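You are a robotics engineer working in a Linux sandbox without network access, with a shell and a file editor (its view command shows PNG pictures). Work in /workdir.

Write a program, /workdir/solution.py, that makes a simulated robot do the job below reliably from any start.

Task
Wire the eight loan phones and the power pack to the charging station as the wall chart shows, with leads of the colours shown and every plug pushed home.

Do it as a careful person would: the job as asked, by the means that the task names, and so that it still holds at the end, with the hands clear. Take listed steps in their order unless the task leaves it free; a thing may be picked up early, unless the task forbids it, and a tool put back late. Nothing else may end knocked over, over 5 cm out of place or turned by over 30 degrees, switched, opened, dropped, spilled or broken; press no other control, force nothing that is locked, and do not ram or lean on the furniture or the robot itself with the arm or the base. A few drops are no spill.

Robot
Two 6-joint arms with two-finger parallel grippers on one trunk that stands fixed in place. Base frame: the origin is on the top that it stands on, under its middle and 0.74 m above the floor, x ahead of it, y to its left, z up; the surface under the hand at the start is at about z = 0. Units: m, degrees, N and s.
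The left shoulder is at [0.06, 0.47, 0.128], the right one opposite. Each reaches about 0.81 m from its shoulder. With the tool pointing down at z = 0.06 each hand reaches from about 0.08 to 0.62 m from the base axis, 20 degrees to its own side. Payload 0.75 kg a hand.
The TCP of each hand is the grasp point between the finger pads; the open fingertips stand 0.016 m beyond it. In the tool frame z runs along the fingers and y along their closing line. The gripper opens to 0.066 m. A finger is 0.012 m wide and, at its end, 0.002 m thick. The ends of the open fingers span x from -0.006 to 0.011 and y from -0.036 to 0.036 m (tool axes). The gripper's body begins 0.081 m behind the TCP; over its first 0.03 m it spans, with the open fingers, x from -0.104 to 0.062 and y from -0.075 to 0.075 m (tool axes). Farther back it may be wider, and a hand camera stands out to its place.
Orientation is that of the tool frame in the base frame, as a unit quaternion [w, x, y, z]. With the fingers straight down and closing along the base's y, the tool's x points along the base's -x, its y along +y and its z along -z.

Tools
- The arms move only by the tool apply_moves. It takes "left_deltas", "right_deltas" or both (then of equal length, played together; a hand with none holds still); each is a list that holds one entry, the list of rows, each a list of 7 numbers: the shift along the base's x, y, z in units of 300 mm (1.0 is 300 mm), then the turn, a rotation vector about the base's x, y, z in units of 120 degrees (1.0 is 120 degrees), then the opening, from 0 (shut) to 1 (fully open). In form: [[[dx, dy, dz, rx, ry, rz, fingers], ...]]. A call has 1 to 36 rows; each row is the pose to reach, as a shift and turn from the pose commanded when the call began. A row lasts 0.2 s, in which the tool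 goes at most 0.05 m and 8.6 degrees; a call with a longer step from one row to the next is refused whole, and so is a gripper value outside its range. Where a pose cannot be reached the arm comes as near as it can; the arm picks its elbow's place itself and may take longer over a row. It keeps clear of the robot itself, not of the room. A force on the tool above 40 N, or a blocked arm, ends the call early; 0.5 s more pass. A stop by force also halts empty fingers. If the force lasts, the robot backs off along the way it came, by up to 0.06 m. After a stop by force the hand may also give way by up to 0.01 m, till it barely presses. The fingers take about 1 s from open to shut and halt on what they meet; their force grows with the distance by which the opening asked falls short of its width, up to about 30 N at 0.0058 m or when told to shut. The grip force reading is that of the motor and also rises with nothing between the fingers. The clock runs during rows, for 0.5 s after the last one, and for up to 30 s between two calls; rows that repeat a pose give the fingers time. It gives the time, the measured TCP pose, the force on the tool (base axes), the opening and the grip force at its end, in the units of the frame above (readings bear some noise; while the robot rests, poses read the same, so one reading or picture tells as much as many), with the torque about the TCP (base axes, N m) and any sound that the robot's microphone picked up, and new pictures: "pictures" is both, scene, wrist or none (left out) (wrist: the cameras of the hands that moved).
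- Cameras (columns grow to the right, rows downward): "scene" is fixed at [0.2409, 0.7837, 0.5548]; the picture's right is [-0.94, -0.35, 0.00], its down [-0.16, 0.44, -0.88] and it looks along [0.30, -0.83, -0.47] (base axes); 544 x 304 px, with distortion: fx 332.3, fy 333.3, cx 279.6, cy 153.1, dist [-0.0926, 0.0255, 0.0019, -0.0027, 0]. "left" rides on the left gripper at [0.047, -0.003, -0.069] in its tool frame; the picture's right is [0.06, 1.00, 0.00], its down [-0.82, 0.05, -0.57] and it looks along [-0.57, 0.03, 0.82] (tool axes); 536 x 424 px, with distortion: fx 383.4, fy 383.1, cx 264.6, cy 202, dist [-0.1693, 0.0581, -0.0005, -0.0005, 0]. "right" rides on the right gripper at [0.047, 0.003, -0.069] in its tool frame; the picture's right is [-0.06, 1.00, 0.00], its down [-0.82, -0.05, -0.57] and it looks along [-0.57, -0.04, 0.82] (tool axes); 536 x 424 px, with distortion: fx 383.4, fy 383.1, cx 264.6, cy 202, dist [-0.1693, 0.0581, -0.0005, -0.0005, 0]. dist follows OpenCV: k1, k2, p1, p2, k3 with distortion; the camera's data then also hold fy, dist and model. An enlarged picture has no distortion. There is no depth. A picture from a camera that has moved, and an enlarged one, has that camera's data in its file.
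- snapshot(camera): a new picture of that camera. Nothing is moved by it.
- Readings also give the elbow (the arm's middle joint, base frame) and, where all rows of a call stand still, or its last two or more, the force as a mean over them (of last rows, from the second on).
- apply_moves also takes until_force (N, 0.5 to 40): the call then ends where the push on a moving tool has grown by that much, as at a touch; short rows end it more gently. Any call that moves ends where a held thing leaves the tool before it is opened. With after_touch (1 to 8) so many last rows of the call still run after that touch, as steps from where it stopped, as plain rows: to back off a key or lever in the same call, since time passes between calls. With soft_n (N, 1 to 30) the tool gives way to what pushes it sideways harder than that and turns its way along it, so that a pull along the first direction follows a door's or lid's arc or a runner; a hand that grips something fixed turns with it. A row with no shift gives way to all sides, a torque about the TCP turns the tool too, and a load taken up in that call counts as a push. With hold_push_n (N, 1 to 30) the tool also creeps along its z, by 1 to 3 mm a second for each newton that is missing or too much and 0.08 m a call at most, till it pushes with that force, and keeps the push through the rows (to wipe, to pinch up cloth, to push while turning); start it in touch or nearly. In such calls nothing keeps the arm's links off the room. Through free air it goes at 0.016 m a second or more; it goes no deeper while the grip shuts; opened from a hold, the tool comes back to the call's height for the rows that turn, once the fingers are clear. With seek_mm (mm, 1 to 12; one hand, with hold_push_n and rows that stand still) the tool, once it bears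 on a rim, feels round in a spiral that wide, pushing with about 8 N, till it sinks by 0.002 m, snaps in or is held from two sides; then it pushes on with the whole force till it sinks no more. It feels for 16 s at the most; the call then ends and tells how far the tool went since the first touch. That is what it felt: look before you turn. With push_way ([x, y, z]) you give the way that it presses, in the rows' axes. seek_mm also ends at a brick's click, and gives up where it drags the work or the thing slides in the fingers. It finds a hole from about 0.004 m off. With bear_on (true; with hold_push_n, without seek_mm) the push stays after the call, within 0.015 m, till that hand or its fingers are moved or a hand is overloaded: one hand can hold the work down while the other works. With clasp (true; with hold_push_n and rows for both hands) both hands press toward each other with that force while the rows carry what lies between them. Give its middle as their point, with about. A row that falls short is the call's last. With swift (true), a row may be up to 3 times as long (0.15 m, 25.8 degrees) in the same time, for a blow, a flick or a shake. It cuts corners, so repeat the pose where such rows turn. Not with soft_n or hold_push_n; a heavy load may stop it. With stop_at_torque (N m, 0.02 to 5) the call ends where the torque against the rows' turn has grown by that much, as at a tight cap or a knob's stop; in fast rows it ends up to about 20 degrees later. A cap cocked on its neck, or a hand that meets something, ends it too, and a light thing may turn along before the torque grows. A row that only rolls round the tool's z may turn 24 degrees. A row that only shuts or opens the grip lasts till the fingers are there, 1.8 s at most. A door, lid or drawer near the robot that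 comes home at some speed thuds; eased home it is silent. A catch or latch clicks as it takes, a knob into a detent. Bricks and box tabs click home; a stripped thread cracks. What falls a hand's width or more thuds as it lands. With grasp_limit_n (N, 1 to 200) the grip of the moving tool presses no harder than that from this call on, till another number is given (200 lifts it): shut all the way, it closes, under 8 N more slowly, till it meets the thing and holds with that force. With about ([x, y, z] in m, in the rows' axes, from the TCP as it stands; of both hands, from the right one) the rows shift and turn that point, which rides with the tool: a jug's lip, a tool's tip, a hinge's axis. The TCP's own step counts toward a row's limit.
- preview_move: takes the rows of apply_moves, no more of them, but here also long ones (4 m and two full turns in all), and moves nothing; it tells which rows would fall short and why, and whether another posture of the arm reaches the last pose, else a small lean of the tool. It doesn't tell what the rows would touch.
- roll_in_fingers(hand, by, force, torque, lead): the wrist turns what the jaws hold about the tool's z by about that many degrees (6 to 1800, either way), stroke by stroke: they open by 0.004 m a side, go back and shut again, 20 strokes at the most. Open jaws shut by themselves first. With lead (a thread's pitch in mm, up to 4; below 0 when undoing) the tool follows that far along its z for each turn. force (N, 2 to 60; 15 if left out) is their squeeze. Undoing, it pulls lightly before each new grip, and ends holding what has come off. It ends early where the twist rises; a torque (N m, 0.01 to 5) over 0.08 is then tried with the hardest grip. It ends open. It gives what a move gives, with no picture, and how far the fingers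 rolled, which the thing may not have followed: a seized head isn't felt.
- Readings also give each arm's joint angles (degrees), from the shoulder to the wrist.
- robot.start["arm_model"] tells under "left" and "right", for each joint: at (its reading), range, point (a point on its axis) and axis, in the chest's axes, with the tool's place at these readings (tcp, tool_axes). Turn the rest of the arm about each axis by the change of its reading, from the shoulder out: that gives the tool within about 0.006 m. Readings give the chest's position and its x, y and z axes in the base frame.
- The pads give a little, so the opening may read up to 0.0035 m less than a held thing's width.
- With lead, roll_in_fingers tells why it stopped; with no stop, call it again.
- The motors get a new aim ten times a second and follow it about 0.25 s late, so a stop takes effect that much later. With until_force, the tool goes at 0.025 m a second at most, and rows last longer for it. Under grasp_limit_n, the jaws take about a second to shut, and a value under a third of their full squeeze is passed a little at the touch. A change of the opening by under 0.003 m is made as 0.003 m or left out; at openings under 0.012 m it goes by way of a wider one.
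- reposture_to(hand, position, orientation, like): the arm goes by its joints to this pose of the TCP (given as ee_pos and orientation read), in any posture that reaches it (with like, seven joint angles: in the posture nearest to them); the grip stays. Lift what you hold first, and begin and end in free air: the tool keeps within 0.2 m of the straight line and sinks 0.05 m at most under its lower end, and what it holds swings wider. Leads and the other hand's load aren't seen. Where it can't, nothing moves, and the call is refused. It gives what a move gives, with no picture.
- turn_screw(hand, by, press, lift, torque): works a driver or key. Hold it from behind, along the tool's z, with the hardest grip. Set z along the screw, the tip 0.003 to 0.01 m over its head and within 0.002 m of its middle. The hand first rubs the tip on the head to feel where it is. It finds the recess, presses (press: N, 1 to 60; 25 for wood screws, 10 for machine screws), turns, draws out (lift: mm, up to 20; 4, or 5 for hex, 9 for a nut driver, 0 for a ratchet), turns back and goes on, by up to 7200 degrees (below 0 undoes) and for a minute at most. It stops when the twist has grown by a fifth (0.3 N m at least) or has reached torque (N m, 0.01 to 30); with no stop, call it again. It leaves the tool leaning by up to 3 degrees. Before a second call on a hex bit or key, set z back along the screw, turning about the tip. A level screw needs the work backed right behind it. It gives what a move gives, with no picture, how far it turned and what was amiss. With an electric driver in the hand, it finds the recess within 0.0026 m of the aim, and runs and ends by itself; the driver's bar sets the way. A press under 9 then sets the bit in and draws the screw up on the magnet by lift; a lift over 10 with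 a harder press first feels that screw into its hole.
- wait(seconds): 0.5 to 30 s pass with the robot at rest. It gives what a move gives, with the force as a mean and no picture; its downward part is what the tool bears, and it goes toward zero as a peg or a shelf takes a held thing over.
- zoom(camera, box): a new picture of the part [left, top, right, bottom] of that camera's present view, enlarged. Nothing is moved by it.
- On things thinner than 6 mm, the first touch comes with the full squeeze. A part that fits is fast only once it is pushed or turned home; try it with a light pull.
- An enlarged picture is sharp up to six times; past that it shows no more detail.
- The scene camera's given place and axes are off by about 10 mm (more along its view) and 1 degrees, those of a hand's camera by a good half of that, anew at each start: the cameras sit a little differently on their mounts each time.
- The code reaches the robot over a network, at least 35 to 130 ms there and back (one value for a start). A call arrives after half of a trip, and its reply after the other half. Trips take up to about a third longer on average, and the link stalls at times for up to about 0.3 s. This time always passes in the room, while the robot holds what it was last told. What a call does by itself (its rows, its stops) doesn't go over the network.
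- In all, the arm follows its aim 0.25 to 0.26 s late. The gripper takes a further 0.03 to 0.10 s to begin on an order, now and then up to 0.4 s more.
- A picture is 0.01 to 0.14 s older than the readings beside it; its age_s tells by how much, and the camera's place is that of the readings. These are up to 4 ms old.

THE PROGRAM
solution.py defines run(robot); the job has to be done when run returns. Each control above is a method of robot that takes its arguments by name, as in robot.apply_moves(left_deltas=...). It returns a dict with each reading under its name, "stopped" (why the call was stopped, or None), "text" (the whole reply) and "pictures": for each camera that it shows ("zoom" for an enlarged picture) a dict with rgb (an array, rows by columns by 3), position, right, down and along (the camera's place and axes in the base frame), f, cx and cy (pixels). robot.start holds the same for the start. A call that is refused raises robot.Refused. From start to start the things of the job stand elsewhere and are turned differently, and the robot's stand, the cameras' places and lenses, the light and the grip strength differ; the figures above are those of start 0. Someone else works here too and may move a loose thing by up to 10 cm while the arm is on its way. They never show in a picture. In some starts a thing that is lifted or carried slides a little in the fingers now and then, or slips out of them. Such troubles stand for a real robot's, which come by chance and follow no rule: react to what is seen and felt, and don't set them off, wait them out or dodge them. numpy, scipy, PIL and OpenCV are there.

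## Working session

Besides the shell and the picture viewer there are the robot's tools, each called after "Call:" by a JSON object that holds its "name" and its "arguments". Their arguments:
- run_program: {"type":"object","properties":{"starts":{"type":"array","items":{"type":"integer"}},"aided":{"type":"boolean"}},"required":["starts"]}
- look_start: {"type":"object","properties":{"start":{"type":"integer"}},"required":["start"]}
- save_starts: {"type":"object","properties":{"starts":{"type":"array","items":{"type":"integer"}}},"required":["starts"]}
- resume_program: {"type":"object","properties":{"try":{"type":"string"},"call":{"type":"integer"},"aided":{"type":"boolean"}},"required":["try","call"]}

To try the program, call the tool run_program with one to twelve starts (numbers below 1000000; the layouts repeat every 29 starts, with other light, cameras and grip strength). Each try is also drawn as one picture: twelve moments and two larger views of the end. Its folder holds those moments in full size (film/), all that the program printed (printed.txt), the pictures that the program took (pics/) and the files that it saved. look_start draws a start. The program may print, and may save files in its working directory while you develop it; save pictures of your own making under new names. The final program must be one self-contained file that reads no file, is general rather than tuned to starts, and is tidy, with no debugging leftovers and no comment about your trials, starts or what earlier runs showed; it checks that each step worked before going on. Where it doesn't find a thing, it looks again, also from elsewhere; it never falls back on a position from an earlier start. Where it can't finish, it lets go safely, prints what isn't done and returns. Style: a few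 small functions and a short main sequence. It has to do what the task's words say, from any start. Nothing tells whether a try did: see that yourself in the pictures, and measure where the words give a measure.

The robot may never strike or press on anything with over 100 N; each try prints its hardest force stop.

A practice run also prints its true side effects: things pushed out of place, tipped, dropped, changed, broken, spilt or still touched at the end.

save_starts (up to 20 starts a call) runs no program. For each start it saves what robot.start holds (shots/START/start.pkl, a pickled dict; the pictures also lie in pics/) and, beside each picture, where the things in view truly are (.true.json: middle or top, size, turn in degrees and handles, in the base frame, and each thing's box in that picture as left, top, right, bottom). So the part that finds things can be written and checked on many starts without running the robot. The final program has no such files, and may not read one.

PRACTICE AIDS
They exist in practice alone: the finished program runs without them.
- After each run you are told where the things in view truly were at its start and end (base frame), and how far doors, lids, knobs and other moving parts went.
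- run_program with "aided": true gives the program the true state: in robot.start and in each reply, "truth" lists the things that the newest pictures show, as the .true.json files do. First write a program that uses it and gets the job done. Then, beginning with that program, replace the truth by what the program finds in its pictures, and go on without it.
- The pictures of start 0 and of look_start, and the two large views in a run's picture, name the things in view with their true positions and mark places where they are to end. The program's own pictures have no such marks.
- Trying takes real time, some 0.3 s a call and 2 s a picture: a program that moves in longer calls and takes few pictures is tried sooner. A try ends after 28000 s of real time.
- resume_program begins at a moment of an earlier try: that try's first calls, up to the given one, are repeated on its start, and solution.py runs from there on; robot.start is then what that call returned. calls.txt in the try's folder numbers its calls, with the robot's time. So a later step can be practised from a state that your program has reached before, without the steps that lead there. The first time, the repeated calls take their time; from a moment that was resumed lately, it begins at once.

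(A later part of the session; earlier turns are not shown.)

```bash
cd /workdir/src; cat g_job.py e_table.py
```

```text
# ---------------------------------------------------------------- the job

@dataclasses.dataclass(eq=False)
class Link:
    """Two sockets that a lead is to join."""
    first: Socket
    second: Socket
    tries: int = 0

    @property
    def done(self):
        return self.first.home and self.second.home


def box(*sides):
    return np.array(list(itertools.product(*sides))) * MM


class Job:
    """Wires the leads one by one from left to right, clearing the table before each port first."""

    def __init__(self, rig, chart, pack):
        self.rig, self.table, self.grip = rig, Table(), None
        self.landing = None   # where the second plug of the lead in work is to come down
        self.pack = Socket("the power pack", "black", BARREL, RING, pack)
        self.links = [Link(Socket(f"port {port}", colour, WIDE, PORT, port_pose(port)),
                           Socket(f"the phone in bay {bay}", colour, NARROW, SLOT, phone_pose(bay))) for port, bay, colour in chart]
        self.links.append(Link(Socket("DC IN", "black", BARREL, JACK, DC_IN), self.pack))
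        self.sockets = sorted((socket for link in self.links for socket in (link.first, link.second)), key=lambda socket: -socket.pose[1, 3])

    def solids(self):
        """The corners of the station, the power pack and the plugs in them."""
        station = [box((-1, 200), (-310, 306), (0, 47)), box((45, 200), (-245, 306), (0, 76))]
        plugs = [carry(socket.pose, box((-34, 0), (-11, 11), (-6, 6))) for socket in self.sockets if socket.filled]
        return station + plugs + [carry(self.pack.pose, box((-6, 150), (-55, 55), (-28, 68)))]

    def hover(self, place, distance=0.29, slant=0):
        """Brings the nearer hand's camera over a place; gives its arm."""
        rig = self.rig
        arms = sorted(rig.arms, key=lambda arm: abs(arm.shoulder[1] - place[1]) + 0.3 * abs(arm.tool[1, 3] - place[1]))
        arm, tool = overhead(arms, place, distance, slant)
        rig.make_room(arm)
        if arm.tool[2, 3] < 0.09 or arm.opening < OPEN:
            rig.move({arm: [arm.raised()]})
        arm.opening = OPEN
        rig.move({arm: [tool]}, 40 * MM)
        return arm

    def look(self, x, y):
        self.table.update(self.rig.look(self.hover((x, y))), self.solids())

    def survey(self):
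        for y in -0.34, -0.2, -0.06, 0.08, 0.21, 0.35:
            self.attempt(self.look, -0.16, y)

    def search(self, colour):
        """The loose plugs of a colour; looks for them farther afield if none is known for sure."""
        known = lambda: [plug for plug in self.table.plugs if plug.colour == colour]
        for x, y in itertools.product((-0.12, -0.28), np.arange(0.5, -0.46, -0.095)):
            if all(plug.doubts > 2 for plug in known()):
                self.attempt(self.look, x, y)
        if not known():
            raise Trouble(f"no loose {colour} lead was found")
        return known()

    def check(self, socket):
        """Looks whether a socket still has its plug, and whether that is home and straight."""
        fits = []
        for aside in 0, 0.03, -0.03:
            arm = self.hover((0.035, socket.pose[1, 3] + aside, 0.05), 0.21, 35)
            view = self.rig.look(arm, carry(socket.pose, socket.kind.solid), 15 * MM)
            pose, share = fit_outline(view, socket.colour, socket.kind, socket.pose, np.repeat([MM, DEG], 3) * (3, 1.5, 0.3, 1, 1.5, 4), 5)
            empty = spot(view, socket.pose @ UPRIGHT, socket.mark, 2 * MM)[1]
            note("check", view, colour=socket.colour, kind=socket.kind.name, pose=pose, share=share, name=socket.name, off=gap(np.eye(4), inv(socket.pose) @ pose) / U, empty=float(empty))
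            fits.append((share * (empty < 0.8), inv(socket.pose) @ pose))
            if fits[-1][0] > 0.6:
                break
        share, off = max(fits, key=FIRST)
        socket.filled = share > 0.4
        socket.home = socket.filled and off[0, 3] > -1.6 * MM and abs(heading(off)) < 7 * DEG

    def inspect(self):
        for socket in self.sockets:
            if socket.filled:
                self.check(socket)
        self.rig.heard.discard("pop")

    def take(self, plug, goal):
        plug.tries += 1
        self.table.tried.append(plug)
        grip = self.grip = Grip(self.rig, plug, goal)
        grip.close(grip.examine())
        return grip

    def pull(self, socket):
        grip = self.grip = Grip(self.rig, Plug(socket.colour, socket.kind, socket.pose), socket.pose)
        above = [link for link in self.links if link.second is not socket and abs((link.second.pose - socket.pose)[1, 3]) < 0.01]
        grip.pull(1 if above and above[0].first.pose[1, 3] < socket.pose[1, 3] else -1)
        socket.filled = socket.home = False
        return grip

    def in_way(self, pose):
        """Whether a plug or the start of its cable lies where the lead in work is to come down."""
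        x, y, _ = (carry(pose, [(0, 0, 0), (-0.04, 0, 0), (-0.08, 0, 0)]) - self.landing[:3, 3]).T
        return ((x > -0.075) & (y > -0.065) & (y < 0.16)).any()

    def lay_aside(self, grip, near, rows=(-0.18, -0.2, -0.225, -0.25, -0.28)):
        """Lays the lead in hand down at a clear place near a pose, in one of the rows before the station."""
        self.table.lift(grip.plug)
        arm, own = grip.arm, shift(0, -0.05 * (grip.side > 0))
        places = [shift(x, y, grip.kind.body[2] / 2) @ turn(z=0.08) for x in rows for y in np.arange(-0.405, 0.43, 0.015) if abs(y - near[1, 3]) < 0.3]
        awkward = lambda place: sum(not handles(arm, hold(WIDE, PUSHING[0]), place @ turn(z=yaw)) for yaw in (-0.5, -0.1))
        costs = self.table.clutter(places) + [1500 * norm((place - near)[:2, 3]) + 400 * awkward(place)
                                              + 3000 * (self.in_way(place) or self.in_way(shift(0, -0.05) @ place)) * (place[0, 3] < -0.1) for place in places]
        place = next((place for place in np.array(places)[costs.argsort()] @ own if handles(arm, inv(grip.held), place)), grip.refuge)
        note("PARK", None, colour=grip.plug.colour, kind=grip.kind.name, at=gap(np.eye(4), place) / U, cost=costs.min(), awkward=awkward(place))
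        grip.swing(place)
        grip.lay(place)
        self.look(place[0, 3] - 0.02, place[1, 3] + 0.025 * grip.side)

    def next_plug(self, socket):
        """A plug of the next lead to lift, and whether that lead is to go into the socket or only lies in the way."""
        plugs = self.search(socket.colour)
        chosen = min(plugs, key=lambda plug: plug.doubts + plug.tries + 1.8 * (plug.kind is not socket.kind) + plug.crowding / 400
                     - 3 * plug.pose[1, 3] - 0.9 * self.in_way(plug.pose))
        mates = [plug for plug in plugs if plug is not chosen and (plug.kind is not chosen.kind or plug.kind is BARREL)]
        mate = min(mates, default=None, key=lambda plug: plug.distance(chosen.pose @ shift(0, 0.04 if chosen.kind is NARROW else -0.04)))
        others = [plug for plug in self.table.plugs if self.in_way(plug.pose) and plug not in (chosen, mate)
                  and plug.flaws + (plug.kind is NARROW) < 2 and plug.doubts < 3]
        return min(others, default=chosen, key=lambda plug: plug.crowding + 100 * (plug.doubts + (plug.kind is NARROW)) - 200 * plug.pose[1, 3]), not others

    def clear_way(self, socket):
        """Lays aside the other leads that lie before a socket; gives a plug of the lead that is to go into it."""
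        self.look(self.landing[0, 3] - 0.06, self.landing[1, 3] + 0.03)
        for _ in range(16):
            plug, wanted = self.next_plug(socket)
            if not plug.fresh:
                plug.fresh = True
                self.look(plug.pose[0, 3] - 0.04, plug.pose[1, 3] - 0.01)
            elif wanted:
                return plug
            else:
                self.lay_aside(self.take(plug, plug.pose), plug.pose)
        raise Trouble(f"the table before {socket.name} is not clear")

    def first_end(self, socket):
        """Lays a lead out before a socket, its other plug at the landing, and plugs it in."""
        grip, beside = self.take(self.clear_way(socket), socket.pose), self.landing @ shift(0, 0.05)
        if grip.kind is not socket.kind or not grip.sound():
            note("REGRIP", None)
            return self.lay_aside(grip, beside, (-0.09, -0.18))
        self.table.lift(grip.plug)
        for plug in self.table.plugs:
            plug.settled = plug.distance(self.landing) > 0.06
        grip.swing(beside)
        before = socket.pose @ shift(-0.034)   # coming from the side, the fingers push the cable of the phone above away
        aside = shift(-0.005, beside[1, 3] - before[1, 3]) @ before
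        grip.go([shift(-0.03, 0, 0.03) @ aside, aside, before], 12 * MM)
        grip.insert(socket)

    def other_end(self, link):
        """The loose plug of the lead that has just been laid out, if the fingers can get at it."""
        kind, seated = link.second.kind, link.first.pose
        for aside in 0, -0.06, 0.06:
            self.look(self.landing[0, 3] - 0.04, self.landing[1, 3] + aside)
            plugs = [plug for plug in self.table.plugs if plug.colour == link.second.colour and (plug.kind is kind or not plug.looks)
                     and not plug.settled and plug.doubts < 3 and plug.distance(self.landing) < 0.085
                     and norm((plug.pose @ shift(-0.017) - seated @ shift(-0.017))[:2, 3]) > 0.037]
            if plugs:
                plug = min(plugs, key=lambda plug: plug.distance(self.landing) + 0.06 * plug.doubts + 0.06 * (plug.kind is not kind))
                plug.kind = kind
                return plug
        return None

    def second_end(self, plug, socket):
        note("landed", None, off=gap(self.landing, plug.pose) / U, crowding=plug.crowding)
        if socket is self.pack:
            socket.pose = find_pack(self.rig)
        grip = self.take(plug, socket.pose)
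        if grip.kind is not socket.kind:
            raise Trouble("another lead's plug was taken")
        grip.refuge = self.landing
        self.table.lift(plug)
        if not grip.sound():
            raise Trouble("the plug had to be laid down again")
        before = socket.pose @ shift(-0.034)
        grip.go([shift(-0.01, 0, 0.04) @ grip.pose, shift(-0.01, 0, before[2, 3] + 0.03) @ grip.pose, shift(-0.01, 0, 0.03) @ before, before])
        grip.insert(socket)

    def advance(self, link):
        """Takes a link on from the state it is in; a lead whose loose end cannot be had is unplugged to begin again."""
        first, second = link.first, link.second
        hemmed = any(socket.filled and -0.2 < (socket.pose - first.pose)[1, 3] < -0.01 for socket in self.sockets if socket is not second)
        self.landing = level(first.pose, 0) @ (shift(-0.1, -0.055) if second is self.pack else shift(-0.18 if hemmed else -0.07, -0.08))
        for socket in first, second:
            if socket.filled and not socket.home:
                note("RESEAT", None, name=socket.name)
                self.pull(socket).insert(socket)
        if not first.filled and not second.filled:
            self.first_end(first)
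        if first.filled and not second.filled and (plug := self.other_end(link)):
            self.second_end(plug, second)
        elif first.filled != second.filled:
            note("UNPLUG", None, name=first.name)
            self.lay_aside(self.pull(first if first.filled else second), self.landing @ shift(0, 0.05))

    def let_go(self):
        """After trouble: lays down what is held and gets the hands clear."""
        rig, grip = self.rig, self.grip
        with contextlib.suppress(Trouble):
            if grip and grip.held is not None and grip.arm.width > EMPTY:
                high = max(grip.pose[2, 3] + 0.02, 0.05)
                grip.go([level(grip.pose, high) @ shift(-0.015), level(grip.refuge, min(high, 0.12))])
                grip.lay(grip.refuge)
        for arm in rig.arms:
            with contextlib.suppress(Trouble):
                rig.grip(arm, max(arm.opening, 26 * MM))
                rig.move({arm: [arm.raised()]}, 12 * MM)
        self.grip = None

    def attempt(self, step, *arguments):
        try:
            step(*arguments)
        except Trouble as trouble:
            note("TROUBLE", None, text=str(trouble))
            self.let_go()
            return False
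        return True

    def pending(self):
        return [link for link in self.links if not link.done and link.tries < 12]

    def wire(self):
        fine = bool(self.table.plugs)
        while links := self.pending():
            note("checkpoint", None, _job=self, link=links[0].first.name)
            if not fine:
                self.attempt(self.survey)
            links[0].tries += 1
            fine = self.attempt(self.advance, links[0])
            if "pop" in self.rig.heard or not self.pending():
                fine = not any(self.attempt(self.inspect) for _ in range(3)) and fine
        for arm in self.rig.arms:
            self.attempt(self.rig.rest, arm)


def prepare(rig):
    """Looks at the station, the wall chart and the power pack; gives the job, or None if that fails time and again."""
    for _ in range(3):
        try:
            rig.move({arm: [arm.raised()] for arm in rig.arms})
            survey_station(rig)
            return Job(rig, read_chart(rig), find_pack(rig))
        except Trouble as trouble:
            note("TROUBLE", None, text=str(trouble))
            reason = trouble
    print(f"Nothing is wired: {reason}.")
    return None


def run(robot):
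    rig = Rig(robot)
    job = prepare(rig)
    if job is None:
        return
    job.wire()
    missing = [f"{link.first.name} to {link.second.name}" for link in job.links if not link.done]
    print(f"Not wired: {', '.join(missing)}." if missing else "All leads are wired and their plugs are home.")


# ---------------------------------------------------------------- leads on the table

KINDS = {"red": (WIDE, NARROW), "white": (WIDE, NARROW), "black": (BARREL,)}
FRONT, NECK = 11, -17   # other spots than its rear end at which a plug can be gripped, in millimetres ahead of that


@dataclasses.dataclass(eq=False)
class Plug:
    """A loose plug."""
    colour: str
    kind: Kind
    pose: np.ndarray
    crowding: float = 0.0    # square millimetres of other things on it and close beside it
    spots: tuple = (0,)      # where to grip it, the roomiest first
    flaws: int = 0           # in how many ways it does not quite look like a plug
    tries: int = 0           # how often a hand has reached for it
    checked: bool = False    # its kind is known from a close look
    fresh: bool = True       # no lead has been lifted since it was last seen
    settled: bool = False    # it lay there before the lead in hand was laid out

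    @property
    def middle(self):
        return carry(self.pose, self.kind.middle)[:2]

    @property
    def doubts(self):
        return self.flaws + self.tries

    def distance(self, pose):
        return norm((self.pose - pose)[:2, 3])

    def like(self, other):
        x, y = (inv(self.pose) @ other.pose @ shift(-0.012))[:2, 3] / MM + (12, 0)
        return self.colour == other.colour and np.hypot(x / 15, y / 7) < 1 and self.pose[:3, 0] @ other.pose[:3, 0] > 0.9


@functools.cache
def footprint(kind, yaw):
    """A plug's body and the start of its cable from above, one cell to the millimetre."""
    (u, v), (length, width, _) = grid((70, 70), 1), kind.body / MM
    x, y = u * np.cos(yaw) + v * np.sin(yaw), v * np.cos(yaw) - u * np.sin(yaw)
    inside = lambda x, length, width: np.clip(length / 2 - abs(x), 0, 1) * np.clip(width / 2 - abs(y), 0, 1)
    return np.float32(inside(x, length, width) + inside(x + length / 2 + 9, 20, 4.5))


class Table:
    """What was last seen on the table: the loose plugs, and maps with one cell to the millimetre."""

    MIDDLE, SIZE = shift(-0.15, 0), (0.6, 1.12)

    def __init__(self):
        blank = np.zeros(grid(self.SIZE, MM)[0].shape, "f")
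        self.plugs, self.known, self.shares = [], blank.copy(), {colour: blank.copy() for colour in KINDS}
        self.tried = []   # the plugs that a hand has reached for in vain
        self.origin = np.array(blank.shape[::-1]) // 2 - self.MIDDLE[:2, 3] / MM

    def cell(self, points):
        return points[..., :2] / MM + self.origin

    def patch(self, image, pose, x, y):
        """A map's cells within ranges, in millimetres, of a pose's x and y."""
        u, v = np.meshgrid(np.arange(*x), np.arange(*y))
        return sample(image, self.cell(carry(pose, np.dstack([u, v, 0 * u]) * MM)))

    def match(self, shares, colour):
        """The plugs whose footprints show in the maps."""
        votes = np.pad(shares[colour] + np.minimum(sum(shares.values()), 1) - 1, 35, constant_values=-1)
        rows, cols = 2 * np.array(np.nonzero(cv2.blur(shares[colour], (13, 13))[::2, ::2] > 0.5))
        trials = list(itertools.product(KINDS[colour], np.arange(-180, 180, 6) * DEG))
        shapes = np.array([footprint(*trial) for trial in trials])
        windows = np.lib.stride_tricks.sliding_window_view(votes, (71, 71), writeable=True)
        while (scores := np.tensordot(windows[rows, cols], shapes, ((1, 2), (1, 2)))).max(initial=0) > 130:
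            at, best = np.unravel_index(scores.argmax(), scores.shape)
            (kind, yaw), (x, y) = trials[best], ((cols[at], rows[at]) - self.origin) * MM
            yield Plug(colour, kind, shift(x, y, kind.body[2] / 2) @ turn(z=yaw) @ shift(*-kind.middle))
            windows[rows[at], cols[at]][ndimage.binary_dilation(shapes[best])] = -0.5
            way = (cols - cols[at] + 1j * (rows - rows[at])) * np.exp(-1j * yaw)
            left = (np.hypot(way.real / 28, way.imag / 11) > 1) & (scores.max(1) > 130)
            rows, cols = rows[left], cols[left]

    def measure(self, plug, shares, view):
        """Tells a plug's kind by its width, and how crowded it lies."""
        own, taken = shares[plug.colour], sum(shares.values())
        width = np.median(sum(np.minimum.accumulate(self.patch(own, plug.pose, (-19, -5), (0.5 * way, 14 * way, way))).sum(0) for way in (1, -1)))
        slanted = np.ptp(carry(inv(plug.pose), view.at_height(carry(plug.pose, NARROW.solid), 6 * MM))[:, 1]) / MM
        if plug.kind is not BARREL:   # a red plug's flanks show as well as its top
            plug.kind = WIDE if width > (5.6 + 0.7 * slanted if plug.colour == "red" else 13.7) else NARROW
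        side = plug.kind.body[1] / MM / 2
        beside = lambda x, side: sum(self.patch(taken, plug.pose, x, (way * (side + 2.5), way * (side + 9), way)).sum() for way in (1, -1))
        plug.flaws = int(width < 2 * side - 2)
        plug.crowding = beside((-26, 2), side) + self.patch(taken - own, plug.pose, (-26, 2), (2 - side, side - 2)).sum()
        if plug.crowding > 60:
            plug.spots = sorted((0, FRONT, NECK), key=lambda x: beside((x - 23, x - 9), 1 if x == NECK else side - 1) + 35 * (x != 0))

    def update(self, view, solids):
        """Takes in a view from above, but for what the solids and other bulky dark things hide."""
        rgb = view.flat(view.rgb, self.MIDDLE @ shift(z=6 * MM), self.SIZE, MM)
        ground = np.percentile(view.rgb, 70, axis=(0, 1))
        bulky = ndimage.distance_transform_edt(rgb[..., 0] < 0.53 * ground[0]) > 12
        seen = np.float32(ndimage.distance_transform_edt(~bulky) > 15)
        for solid in solids:
            cv2.fillConvexPoly(seen, cv2.convexHull(np.int32(self.cell(view.at_height(solid, 6 * MM)))), 0)
        rgb[seen == 0] = ground
        shares = {colour: share * seen for colour, share in colour_shares(rgb, 0.5).items()}
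        self.shares = {colour: np.where(seen, shares[colour], self.shares[colour]) for colour in KINDS}
        self.known = np.maximum(self.known, seen)
        shown = lambda plug, margin: self.patch(seen, plug.pose, (-32 - margin, margin), (-7 - margin, 8 + margin)).mean()
        found = [plug for colour in KINDS for plug in self.match(shares, colour) if shown(plug, 0) > 0.8]
        self.plugs = [old for old in self.plugs if shown(old, 0) < 0.9 or any(map(old.like, found))]
        for plug in found:
            self.measure(plug, shares, view)
            plug.flaws += int(shown(plug, 3) < 1)
            old = next(filter(plug.like, self.plugs), None)
            if old is None:
                plug.tries = max((old.tries for old in self.tried if old.colour == plug.colour and norm(old.middle - plug.middle) < 9 * MM), default=0)
                self.plugs.append(plug)
            else:
                old.fresh = True
                if not old.checked and plug.flaws <= old.flaws:
                    old.kind, old.pose, old.crowding, old.spots, old.flaws = plug.kind, plug.pose, plug.crowding, plug.spots, plug.flaws
        note("table", view, _plugs=[(p.colour, p.kind.name, p.pose, p.doubts) for p in self.plugs])

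    def lift(self, plug):
        """Forgets the lead of a plug that is taken off the table."""
        share = self.shares[plug.colour]
        parts = np.float32(ndimage.label(cv2.dilate(share, np.ones((7, 7))) > 0.5)[0])
        share[parts == self.patch(parts, plug.pose, (-16, -8), (-2, 3)).max()] = 0
        self.plugs = [other for other in self.plugs if other is not plug]
        self.tried = [other for other in self.tried if other.distance(plug.pose) > 0.07]
        for other in self.plugs:
            other.fresh = False

    def clutter(self, poses):
        """How much a lead would lie on, were it laid down with its left plug at each pose."""
        taken = sum(self.shares.values()) + 1 - self.known
        behind = taken - 0.95 * (1 - self.known)
        return np.array([10 * self.patch(taken, pose, (-35, 15), (-22, 23)).sum() + 4 * self.patch(taken, pose, (-50, 5), (-78, -22)).sum()
                         + self.patch(behind, pose, (-180, -35), (-45, 25)).sum() for pose in poses])
```

```bash
cd /workdir/src; cat a_base.py b_arm.py
```

```text
import contextlib
import dataclasses
import functools
import itertools
import operator

import cv2
import numpy as np
from numpy.linalg import inv, norm
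from scipy import ndimage
from scipy.optimize import linear_sum_assignment
from scipy.spatial.transform import Rotation

MM, DEG = 0.001, np.pi / 180
FIRST = operator.itemgetter(0)


# ---------------------------------------------------------------- geometry

def frame(rotation, position):
    T = np.eye(4)
    T[:3, :3], T[:3, 3] = rotation, position
    return T


def shift(x=0.0, y=0.0, z=0.0):
    return frame(np.eye(3), (x, y, z))


def twist(v):
    """The pose with translation v[:3] and rotation vector v[3:]."""
    return frame(cv2.Rodrigues(np.array(v[3:6], float))[0], v[:3])


def turn(x=0.0, y=0.0, z=0.0):
    return twist((0, 0, 0, x, y, z))


def gap(A, B):
    """Shift and rotation vector, in base axes, that take pose A to pose B."""
    return np.r_[B[:3, 3] - A[:3, 3], Rotation.from_matrix(B[:3, :3] @ A[:3, :3].T).as_rotvec()]


def moved(A, step):
    return frame(twist(step)[:3, :3] @ A[:3, :3], A[:3, 3] + step[:3])


def carry(T, points):
    return np.asarray(points) @ T[:3, :3].T + T[:3, 3]


def heading(T):
    return np.arctan2(T[1, 0], T[0, 0])


def dip(T):
    return -np.arcsin(T[2, 0])


def hand(pitch):
    """Fingers down and closing along y, their tips leaning ahead by pitch."""
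    return turn(y=np.pi - pitch)


def solve(residual, x, sigma, scales):
    """Robust Gauss-Newton fit with a zero-mean prior; gives the estimate and its covariance."""
    x, sigma = np.array(x, float), np.asarray(sigma, float)
    for scale in scales:
        r = residual(x)
        J = np.array([residual(x + d) - r for d in np.diag(sigma * 1e-3)]).T * 1e3
        weight = 1 / (1 + (r / scale) ** 2)
        spread = inv(J.T @ (J * weight[:, None]) + np.eye(len(x)))
        x -= sigma * (spread @ (J.T @ (weight * r) + x / sigma))
    return x, spread * np.outer(sigma, sigma)


# ---------------------------------------------------------------- pictures

LYING = frame([[0, -1, 0], [-1, 0, 0], [0, 0, -1]], (0, 0, 0))    # picture axes on a level face
UPRIGHT = frame([[0, 0, 1], [-1, 0, 0], [0, -1, 0]], (0, 0, 0))   # and on one that faces the robot


def told_pose(picture):
    axes = np.c_[picture["right"], picture["down"], picture["along"]]
    return frame(Rotation.from_matrix(axes).as_matrix(), picture["position"])


class View:
    """A hand camera's picture, with its lens and its pose in the base frame."""

    def __init__(self, arm, picture):
        self.arm, self.q, self.width, self.rgb = arm, arm.q, arm.width, picture["rgb"].astype("f")
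        self.grey = self.rgb.mean(2)
        self.focal = np.array([picture["f"], picture.get("fy", picture["f"])])
        self.centre = np.array([picture["cx"], picture["cy"]])
        self.lens = picture.get("dist", np.zeros(5))
        self.tool = arm.tool
        self.pose = self.tool @ arm.camera

    def project(self, points, pose=None):
        k1, k2, p1, p2, _ = self.lens
        local = carry(inv(self.pose if pose is None else pose), points)
        depth = np.maximum(local[..., 2], MM)
        x, y = local[..., 0] / depth, local[..., 1] / depth
        r = np.minimum(x * x + y * y, 1.5)
        gain = 1 + r * (k1 + r * k2) + 2 * (p1 * y + p2 * x) * (r < 1.5)
        return np.stack([x * gain + p2 * r, y * gain + p1 * r], -1) * self.focal + self.centre

    def at_height(self, points, z):
        """Where the sight lines through points reach a height."""
        eye = self.pose[:3, 3]
        return eye + (points - eye) * (z - eye[2]) / (points - eye)[..., 2:]

    def inside(self, pixels, margin=0):
        return ((pixels >= margin) & (pixels <= np.array(self.grey.shape[::-1]) - 1 - margin)).all(-1)

    def flat(self, image, plane, size, step):
        """The image as it lies on the x-y plane of a pose, over size around its origin."""
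        u, v = grid(size, step)
        return sample(image, self.project(carry(plane, np.stack([u, v, 0 * u], -1))))


def grid(size, step):
    return np.meshgrid(*[step * np.arange(-(n := int(side / step / 2)), n + 1) for side in size])


def sample(image, pixels):
    return cv2.remap(image, pixels.astype("f"), None, cv2.INTER_LINEAR)


def block(u, v, width, height):
    step = u[0, 1] - u[0, 0]
    return np.clip((width / 2 - abs(u)) / step + 0.5, 0, 1) * np.clip((height / 2 - abs(v)) / step + 0.5, 0, 1)


def disc(u, v, width):
    return np.clip((width / 2 - np.hypot(u, v)) / (u[0, 1] - u[0, 0]) + 0.5, 0, 1)


def lettering(u, v, text, width, height, stroke=17):
    page = np.zeros((200, 100 + 110 * len(text)), np.uint8)
    for i, letter in enumerate(text):
        cv2.putText(page, letter, (40 + 110 * i, 150), cv2.FONT_HERSHEY_SIMPLEX, 4, 1, stroke)
    x, y, w, h = cv2.boundingRect(page)
    page = cv2.GaussianBlur(page.astype("f"), (0, 0), 0.6 * (u[0, 1] - u[0, 0]) * h / height)
    return sample(page, np.stack([x + w * (0.5 + u / width), y + h * (0.5 + v / height)], -1))


def correlate(patch, pattern):
    grain = np.random.default_rng(0).random(patch.shape, "f")   # keeps blank areas from matching
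    return cv2.matchTemplate(patch + 2 * grain, cv2.GaussianBlur(pattern.astype("f"), (0, 0), 0.7), cv2.TM_CCOEFF_NORMED)


def spot(view, plane, mark, reach):
    """Where on a plane, within reach of its origin, a mark shows, and how well it matches."""
    size, draw = mark
    if not view.inside(view.project(plane[:3, 3])):
        return None, 0
    step = max(0.8 * norm(plane[:3, 3] - view.pose[:3, 3]) / view.focal[0], 0.15 * MM)
    patch = view.flat(view.grey, plane, np.array(size) * MM + 2 * reach + 4 * step, step)
    score = correlate(patch, draw(*grid(size, step / MM)))
    row, col = np.unravel_index(score.argmax(), score.shape)
    if not (0 < row < len(score) - 1 and 0 < col < score.shape[1] - 1):
        return None, 0
    top = [(a - c) / (2 * (a - 2 * b + c)) for a, b, c in (score[row, col - 1:col + 2], score[row - 1:row + 2, col])]
    u, v = (np.add((col, row), top) - np.array(score.shape[::-1]) // 2) * step
    return carry(plane, (u, v, 0)), score[row, col]


# ---------------------------------------------------------------- arms

OPEN = 66 * MM
FINGERTIP = np.array([8.6 * MM, OPEN / 2, 15.3 * MM])   # an open finger's corner on the camera's side
CORNERS = (0.075, 0, -0.06), (-0.104, 0, -0.081)        # of the hand's camera, and of its body on the other side
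STIFFNESS = np.array([150.0, 130.0, 250.0, 40.0, 65.0, 40.0])   # of the joints, N m per radian


class Trouble(Exception):
    """A step did not work."""


class Arm:
    """Kinematics, calibration and state of one arm; q are the joint angles as the motors read them."""

    def __init__(self, name, start):
        model, joints = start["arm_model"][name], [0, 1, 3, 4, 5, 6]
        chest = frame(np.transpose(start["chest axes"]), start["chest position"])
        self.name, self.side = name, 1 if name == "left" else -1
        self.zero = np.radians(model["at"])[joints]
        self.limits = np.radians(model["range"])[joints]
        self.points = carry(chest, np.array(model["point"])[joints])
        self.axes = [chest[:3, :3] @ axis / norm(axis) for axis in np.array(model["axis"])[joints]]
        self.tip = chest @ frame(Rotation.from_matrix(np.transpose(model["tool_axes"])).as_matrix(), model["tcp"])
        self.read(start)
        self.aim = self.q + self.strain
        self.mount = inv(self.forward(self.q)[0]) @ told_pose(start["pictures"][name])
        self.stand, self.sights, self.fingertips, self.opening = np.eye(4), [], None, OPEN
        self.drift = np.zeros(2)   # how far, in millimetres, to aim beside a mouth to hit it
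        self.correct(np.zeros(18))
        self.sight = View(self, start["pictures"][name])

    def correct(self, error):
        self.error, self.offsets = error, error[:6]
        self.camera, self.base = self.mount @ twist(error[6:12]), self.stand @ twist(error[12:])

    def forward(self, q):
        """The tool's pose, and each joint's place and axis, in the robot's frame."""
        T, points, axes = np.eye(4), [], []
        for point, axis, angle in zip(self.points, self.axes, q - self.zero):
            points.append(T[:3, :3] @ point + T[:3, 3])
            axes.append(T[:3, :3] @ axis)
            R = cv2.Rodrigues(axis * angle)[0]
            T = T @ frame(R, point - R @ point)
        return T @ self.tip, np.array(points), np.array(axes)

    def jacobian(self, q):
        T, points, axes = self.forward(q)
        return T, np.vstack([np.cross(axes, T[:3, 3] - points).T, axes.T])

    def inverse(self, pose, q, free=6):
        """The readings, near q, at which the tool truly has this pose, or with three free joints its position; else None."""
        pose = inv(self.base) @ pose
        for _ in range(25):
            T, J = self.jacobian(q + self.offsets)
            miss, J = gap(T, pose)[:free], J[:free] * (np.arange(6) < free)
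            if abs(miss).max() < 1e-5:
                return q
            step = np.linalg.solve(J.T @ J + 1e-6 * np.eye(6), J.T @ miss)
            q = q + step * min(1, 0.4 / abs(step).max())
        return None

    def posture(self, pose, near):
        """Of the two ways of the wrist that give a pose, the one within the joints' ranges that is nearer; else None."""
        q = self.inverse(pose, near)
        if q is None:
            return None
        flipped = q + np.r_[0, 0, 0, np.pi, -2 * (q[4] + self.offsets[4]), np.pi]
        ways = [np.angle(np.exp(1j * way)) for way in (q, flipped)]
        ways = [way for way in ways if (abs(way - self.limits.mean(1)) < np.ptp(self.limits, axis=1) / 2 - 3 * DEG).all()]
        return self.inverse(pose, min(ways, key=lambda way: abs(way - near).sum() + abs(way[3]) / 2)) if ways else None

    def sag(self, q):
        """How far the joints give under the part of the arm's weight that the motors do not make up for."""
        T, points, axes = self.forward(q)
        loads = (points[2], 2, 0.67), (points[4], 3, 2.87), (T[:3, 3], 6, 1.73)   # place, joints before it, newtons
        return sum(-load * np.cross(axes, place - points)[:, 2] * (np.arange(6) < n) for place, n, load in loads) / STIFFNESS

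    def play(self, q):
        """How far friction lets each joint trail its aim."""
        return np.array([0.14, 0.28, 0.44, 0.11, 0.22, 0.08]) * DEG + [0, 0.85, 0, 0, 0, 0] * abs(self.sag(q))

    def follow(self, told):
        T, J = self.jacobian(self.q)
        weight = np.array([10, 10, 10, 1, 1, 1]) ** 2   # the position is told more finely than the angles
        self.q = self.q + np.linalg.solve(J.T * weight @ J + 0.1 * np.eye(6), J.T * weight @ gap(T, told))

    def read(self, reply):
        get = lambda key: np.array(reply[f"{self.name}_{key}"], float)
        self.q = np.radians(np.delete(get("joint angles"), 2))
        self.follow(frame(Rotation.from_quat(np.roll(get("orientation"), -1)).as_matrix(), get("ee_pos")))
        self.width, self.force = float(get("width")), get("ft_force")
        _, points, axes = self.forward(self.q)
        torque = np.r_[np.cross(axes[:3], points[4] - points[:3]) @ self.force, axes[3:] @ get("moment")]
        self.strain = 0.3 * self.sag(self.q) - torque / STIFFNESS

    def tool_at(self, q):
        return self.base @ self.forward(q + self.offsets)[0]

    @property
    def tool(self):
        return self.tool_at(self.q)

    @property
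    def shoulder(self):
        return carry(self.base, self.points[1])

    def raised(self):
        """The tool's pose straight above, high enough to clear all that is on the table."""
        return shift(z=max(0.14 - self.tool[2, 3], 0)) @ self.tool

    def clear(self, q):
        """Whether the hand and the wrist keep off the robot's mast, which leans back, and off the arm's own foot."""
        T, points, _ = self.forward(q + self.offsets)
        x, y, z = np.r_[carry(T, [(0, 0, 0), (0.03, 0, -0.1), CORNERS[1]]), points[4:5]].T
        mast, foot = np.hypot(x + 0.6 * np.maximum(z - 0.09, 0), y), np.hypot(x - points[0, 0], y - points[0, 1])
        return (mast > (0.075, 0.12, 0.07, 0.16)).all() and ((foot > (0.12, 0.16, 0.12, 0)) | (z > 0.25)).all()

    def reaches(self, pose):
        """Whether the tool gets to a pose with a bent elbow and wrist, clear of the robot and the station."""
        q = self.posture(pose, self.zero)
        over = all(x < 0 or y > 0.35 or z > 0.092 for x, y, z in carry(pose, CORNERS))
        return q is not None and q[2] > 30 * DEG and abs(q[4]) > 12 * DEG and over and self.clear(q)

    def course(self, poses, pace):
        """Joint angles, one set a row, that lead the tool on straight lines through the poses, or round the robot itself."""
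        course = [self.q]
        for pose in poses:
            q, here, goal = course[-1], self.tool_at(course[-1]), self.posture(pose, course[-1])
            if goal is None and (goal := self.inverse(pose, q, 3)) is None:
                raise Trouble(f"out of the {self.name} arm's reach")
            low = min(here[2, 3], pose[2, 3]) < 0.05   # close to the table the hand goes gently
            rows = int(max(norm((pose - here)[:3, 3]) / (min(pace, 15 * MM) if low else pace), abs(goal - q).max() / (7.5 * DEG))) + 1
            for share in np.arange(1, rows + 1) / rows:
                even = q + share * (goal - q)
                ways = (self.inverse(shift(ahead) @ moved(here, share * gap(here, pose)), even, 3) for ahead in np.arange(0, 0.2, 0.015))
                course.append(next((way for way in ways if way is not None and (low or share == 1 or self.clear(way))), even))
        return course[1:]

    def ahead(self, course):
        """Aims that run ahead of a course by as much as the joints will trail."""
        aims, lead = [], np.zeros(6)
        for last, q in zip([self.q] + course, course):
            lead = np.clip((q - last) / (0.03 * DEG), -1, 1) if norm(q - last) > 1e-6 else lead
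            aims.append(q + self.play(q) * lead)
        return aims

    def spread(self, aims):
        """The aims, with more between those that lie too far apart for one row."""
        spread = []
        for last, aim in zip([self.aim] + aims, aims):
            step = gap(self.forward(last)[0], self.forward(aim)[0])
            spread += list(np.linspace(last, aim, int(max(norm(step[:3]) / 0.046, norm(step[3:]) / (7.6 * DEG))) + 2)[1:])
        return spread

    def rows(self, aims):
        start, *poses = [self.forward(aim - self.sag(aim))[0] for aim in [self.aim] + aims]
        scale = np.repeat([0.3, 120 * DEG], 3)
        return [[[*map(float, gap(start, pose) / scale), float(self.opening / OPEN)] for pose in poses]]


class Rig:
    """Both arms, their cameras and the microphone."""

    def __init__(self, robot):
        self.robot, self.heard = robot, set()
        self.arms = self.left, self.right = Arm("left", robot.start), Arm("right", robot.start)

    def call(self, control, **arguments):
        try:
            reply = getattr(self.robot, control)(**arguments)
        except self.robot.Refused as refusal:
            raise Trouble(f"refused: {refusal}")
        self.heard |= {sound for sound in ("snap", "pop") if sound in str(reply.get("heard"))}
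        return reply

    def send(self, aims):
        """Plays each arm's list of joint aims; tells whether all of them ran."""
        aims = {arm: arm.spread(rows) for arm, rows in aims.items()}
        length = max(map(len, aims.values()), default=0)
        count = 36 if all(np.ptp(rows, axis=0).max() < 100 * DEG for rows in aims.values()) else 15
        for first in range(0, length, count):
            part = {arm: (rows + rows[-1:] * length)[first:min(first + count, length)] for arm, rows in aims.items()}
            reply = self.call("apply_moves", **{f"{arm.name}_deltas": arm.rows(rows) for arm, rows in part.items()})
            cut = bool(reply["stopped"]) or "out of reach" in reply["text"]
            for arm in self.arms:
                arm.read(reply)
                aim = part.get(arm, [arm.aim])[-1]
                arm.aim = arm.q + arm.strain if cut or abs(aim - arm.q).max() > 30 * DEG else aim
            if cut:
                return False
        return True

    def move(self, paths, pace=30 * MM, learn=0.3):
        """Leads each arm's tool through its poses, at most pace in a row; later moves make up for a share of the miss."""
        courses = {arm: arm.course(poses, pace) for arm, poses in paths.items()}
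        if not self.send({arm: arm.ahead(course) for arm, course in courses.items()}):
            raise Trouble("a move was cut short")
        for arm, course in courses.items():
            arm.aim = arm.aim + learn * np.clip(arm.q - course[-1], -DEG, DEG)

    def trim(self, arm, pose):
        """Makes up for what friction has kept a tool short of a pose."""
        if norm(gap(pose, arm.tool)[:3]) > 2.5 * MM and norm(arm.force) < 14:
            self.send({arm: 2 * [arm.aim + arm.course([pose], 30 * MM)[-1] - arm.q]})

    def grip(self, arm, opening):
        arm.opening = opening
        self.send({arm: [arm.aim]})

    def look(self, arm, points=None, margin=8 * MM):
        """A new picture from a hand's camera, enlarged about the points if any are given."""
        if points is None:
            picture = self.call("snapshot", camera=arm.name)["pictures"][arm.name]
        else:
            points, size = np.array(points)[:, None] + margin * np.r_[np.eye(3), -np.eye(3)], np.array(arm.sight.grey.shape[::-1])
            pixels = arm.sight.project(points.reshape(-1, 3), arm.tool @ arm.camera)
            half = size * min((np.ptp(pixels, axis=0) / size).max(), 1) / 2
            middle = np.clip((pixels.min(0) + pixels.max(0)) / 2, half, size - half)
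            picture = self.call("zoom", camera=arm.name, box=[int(side) for side in np.r_[middle - half, middle + half]])["pictures"]["zoom"]
        arm.follow(told_pose(picture) @ inv(arm.mount))
        return View(arm, picture)

    def rest(self, arm):
        """Takes an empty hand up and out of the way."""
        rest = arm.base @ shift(0.3, arm.side * 0.4, 0.24) @ hand(0)
        if norm(gap(arm.tool, rest)[:3]) > 0.03:
            self.move({arm: [arm.raised(), rest]}, 40 * MM)

    def make_room(self, arm):
        self.rest(self.left if arm is self.right else self.right)
```

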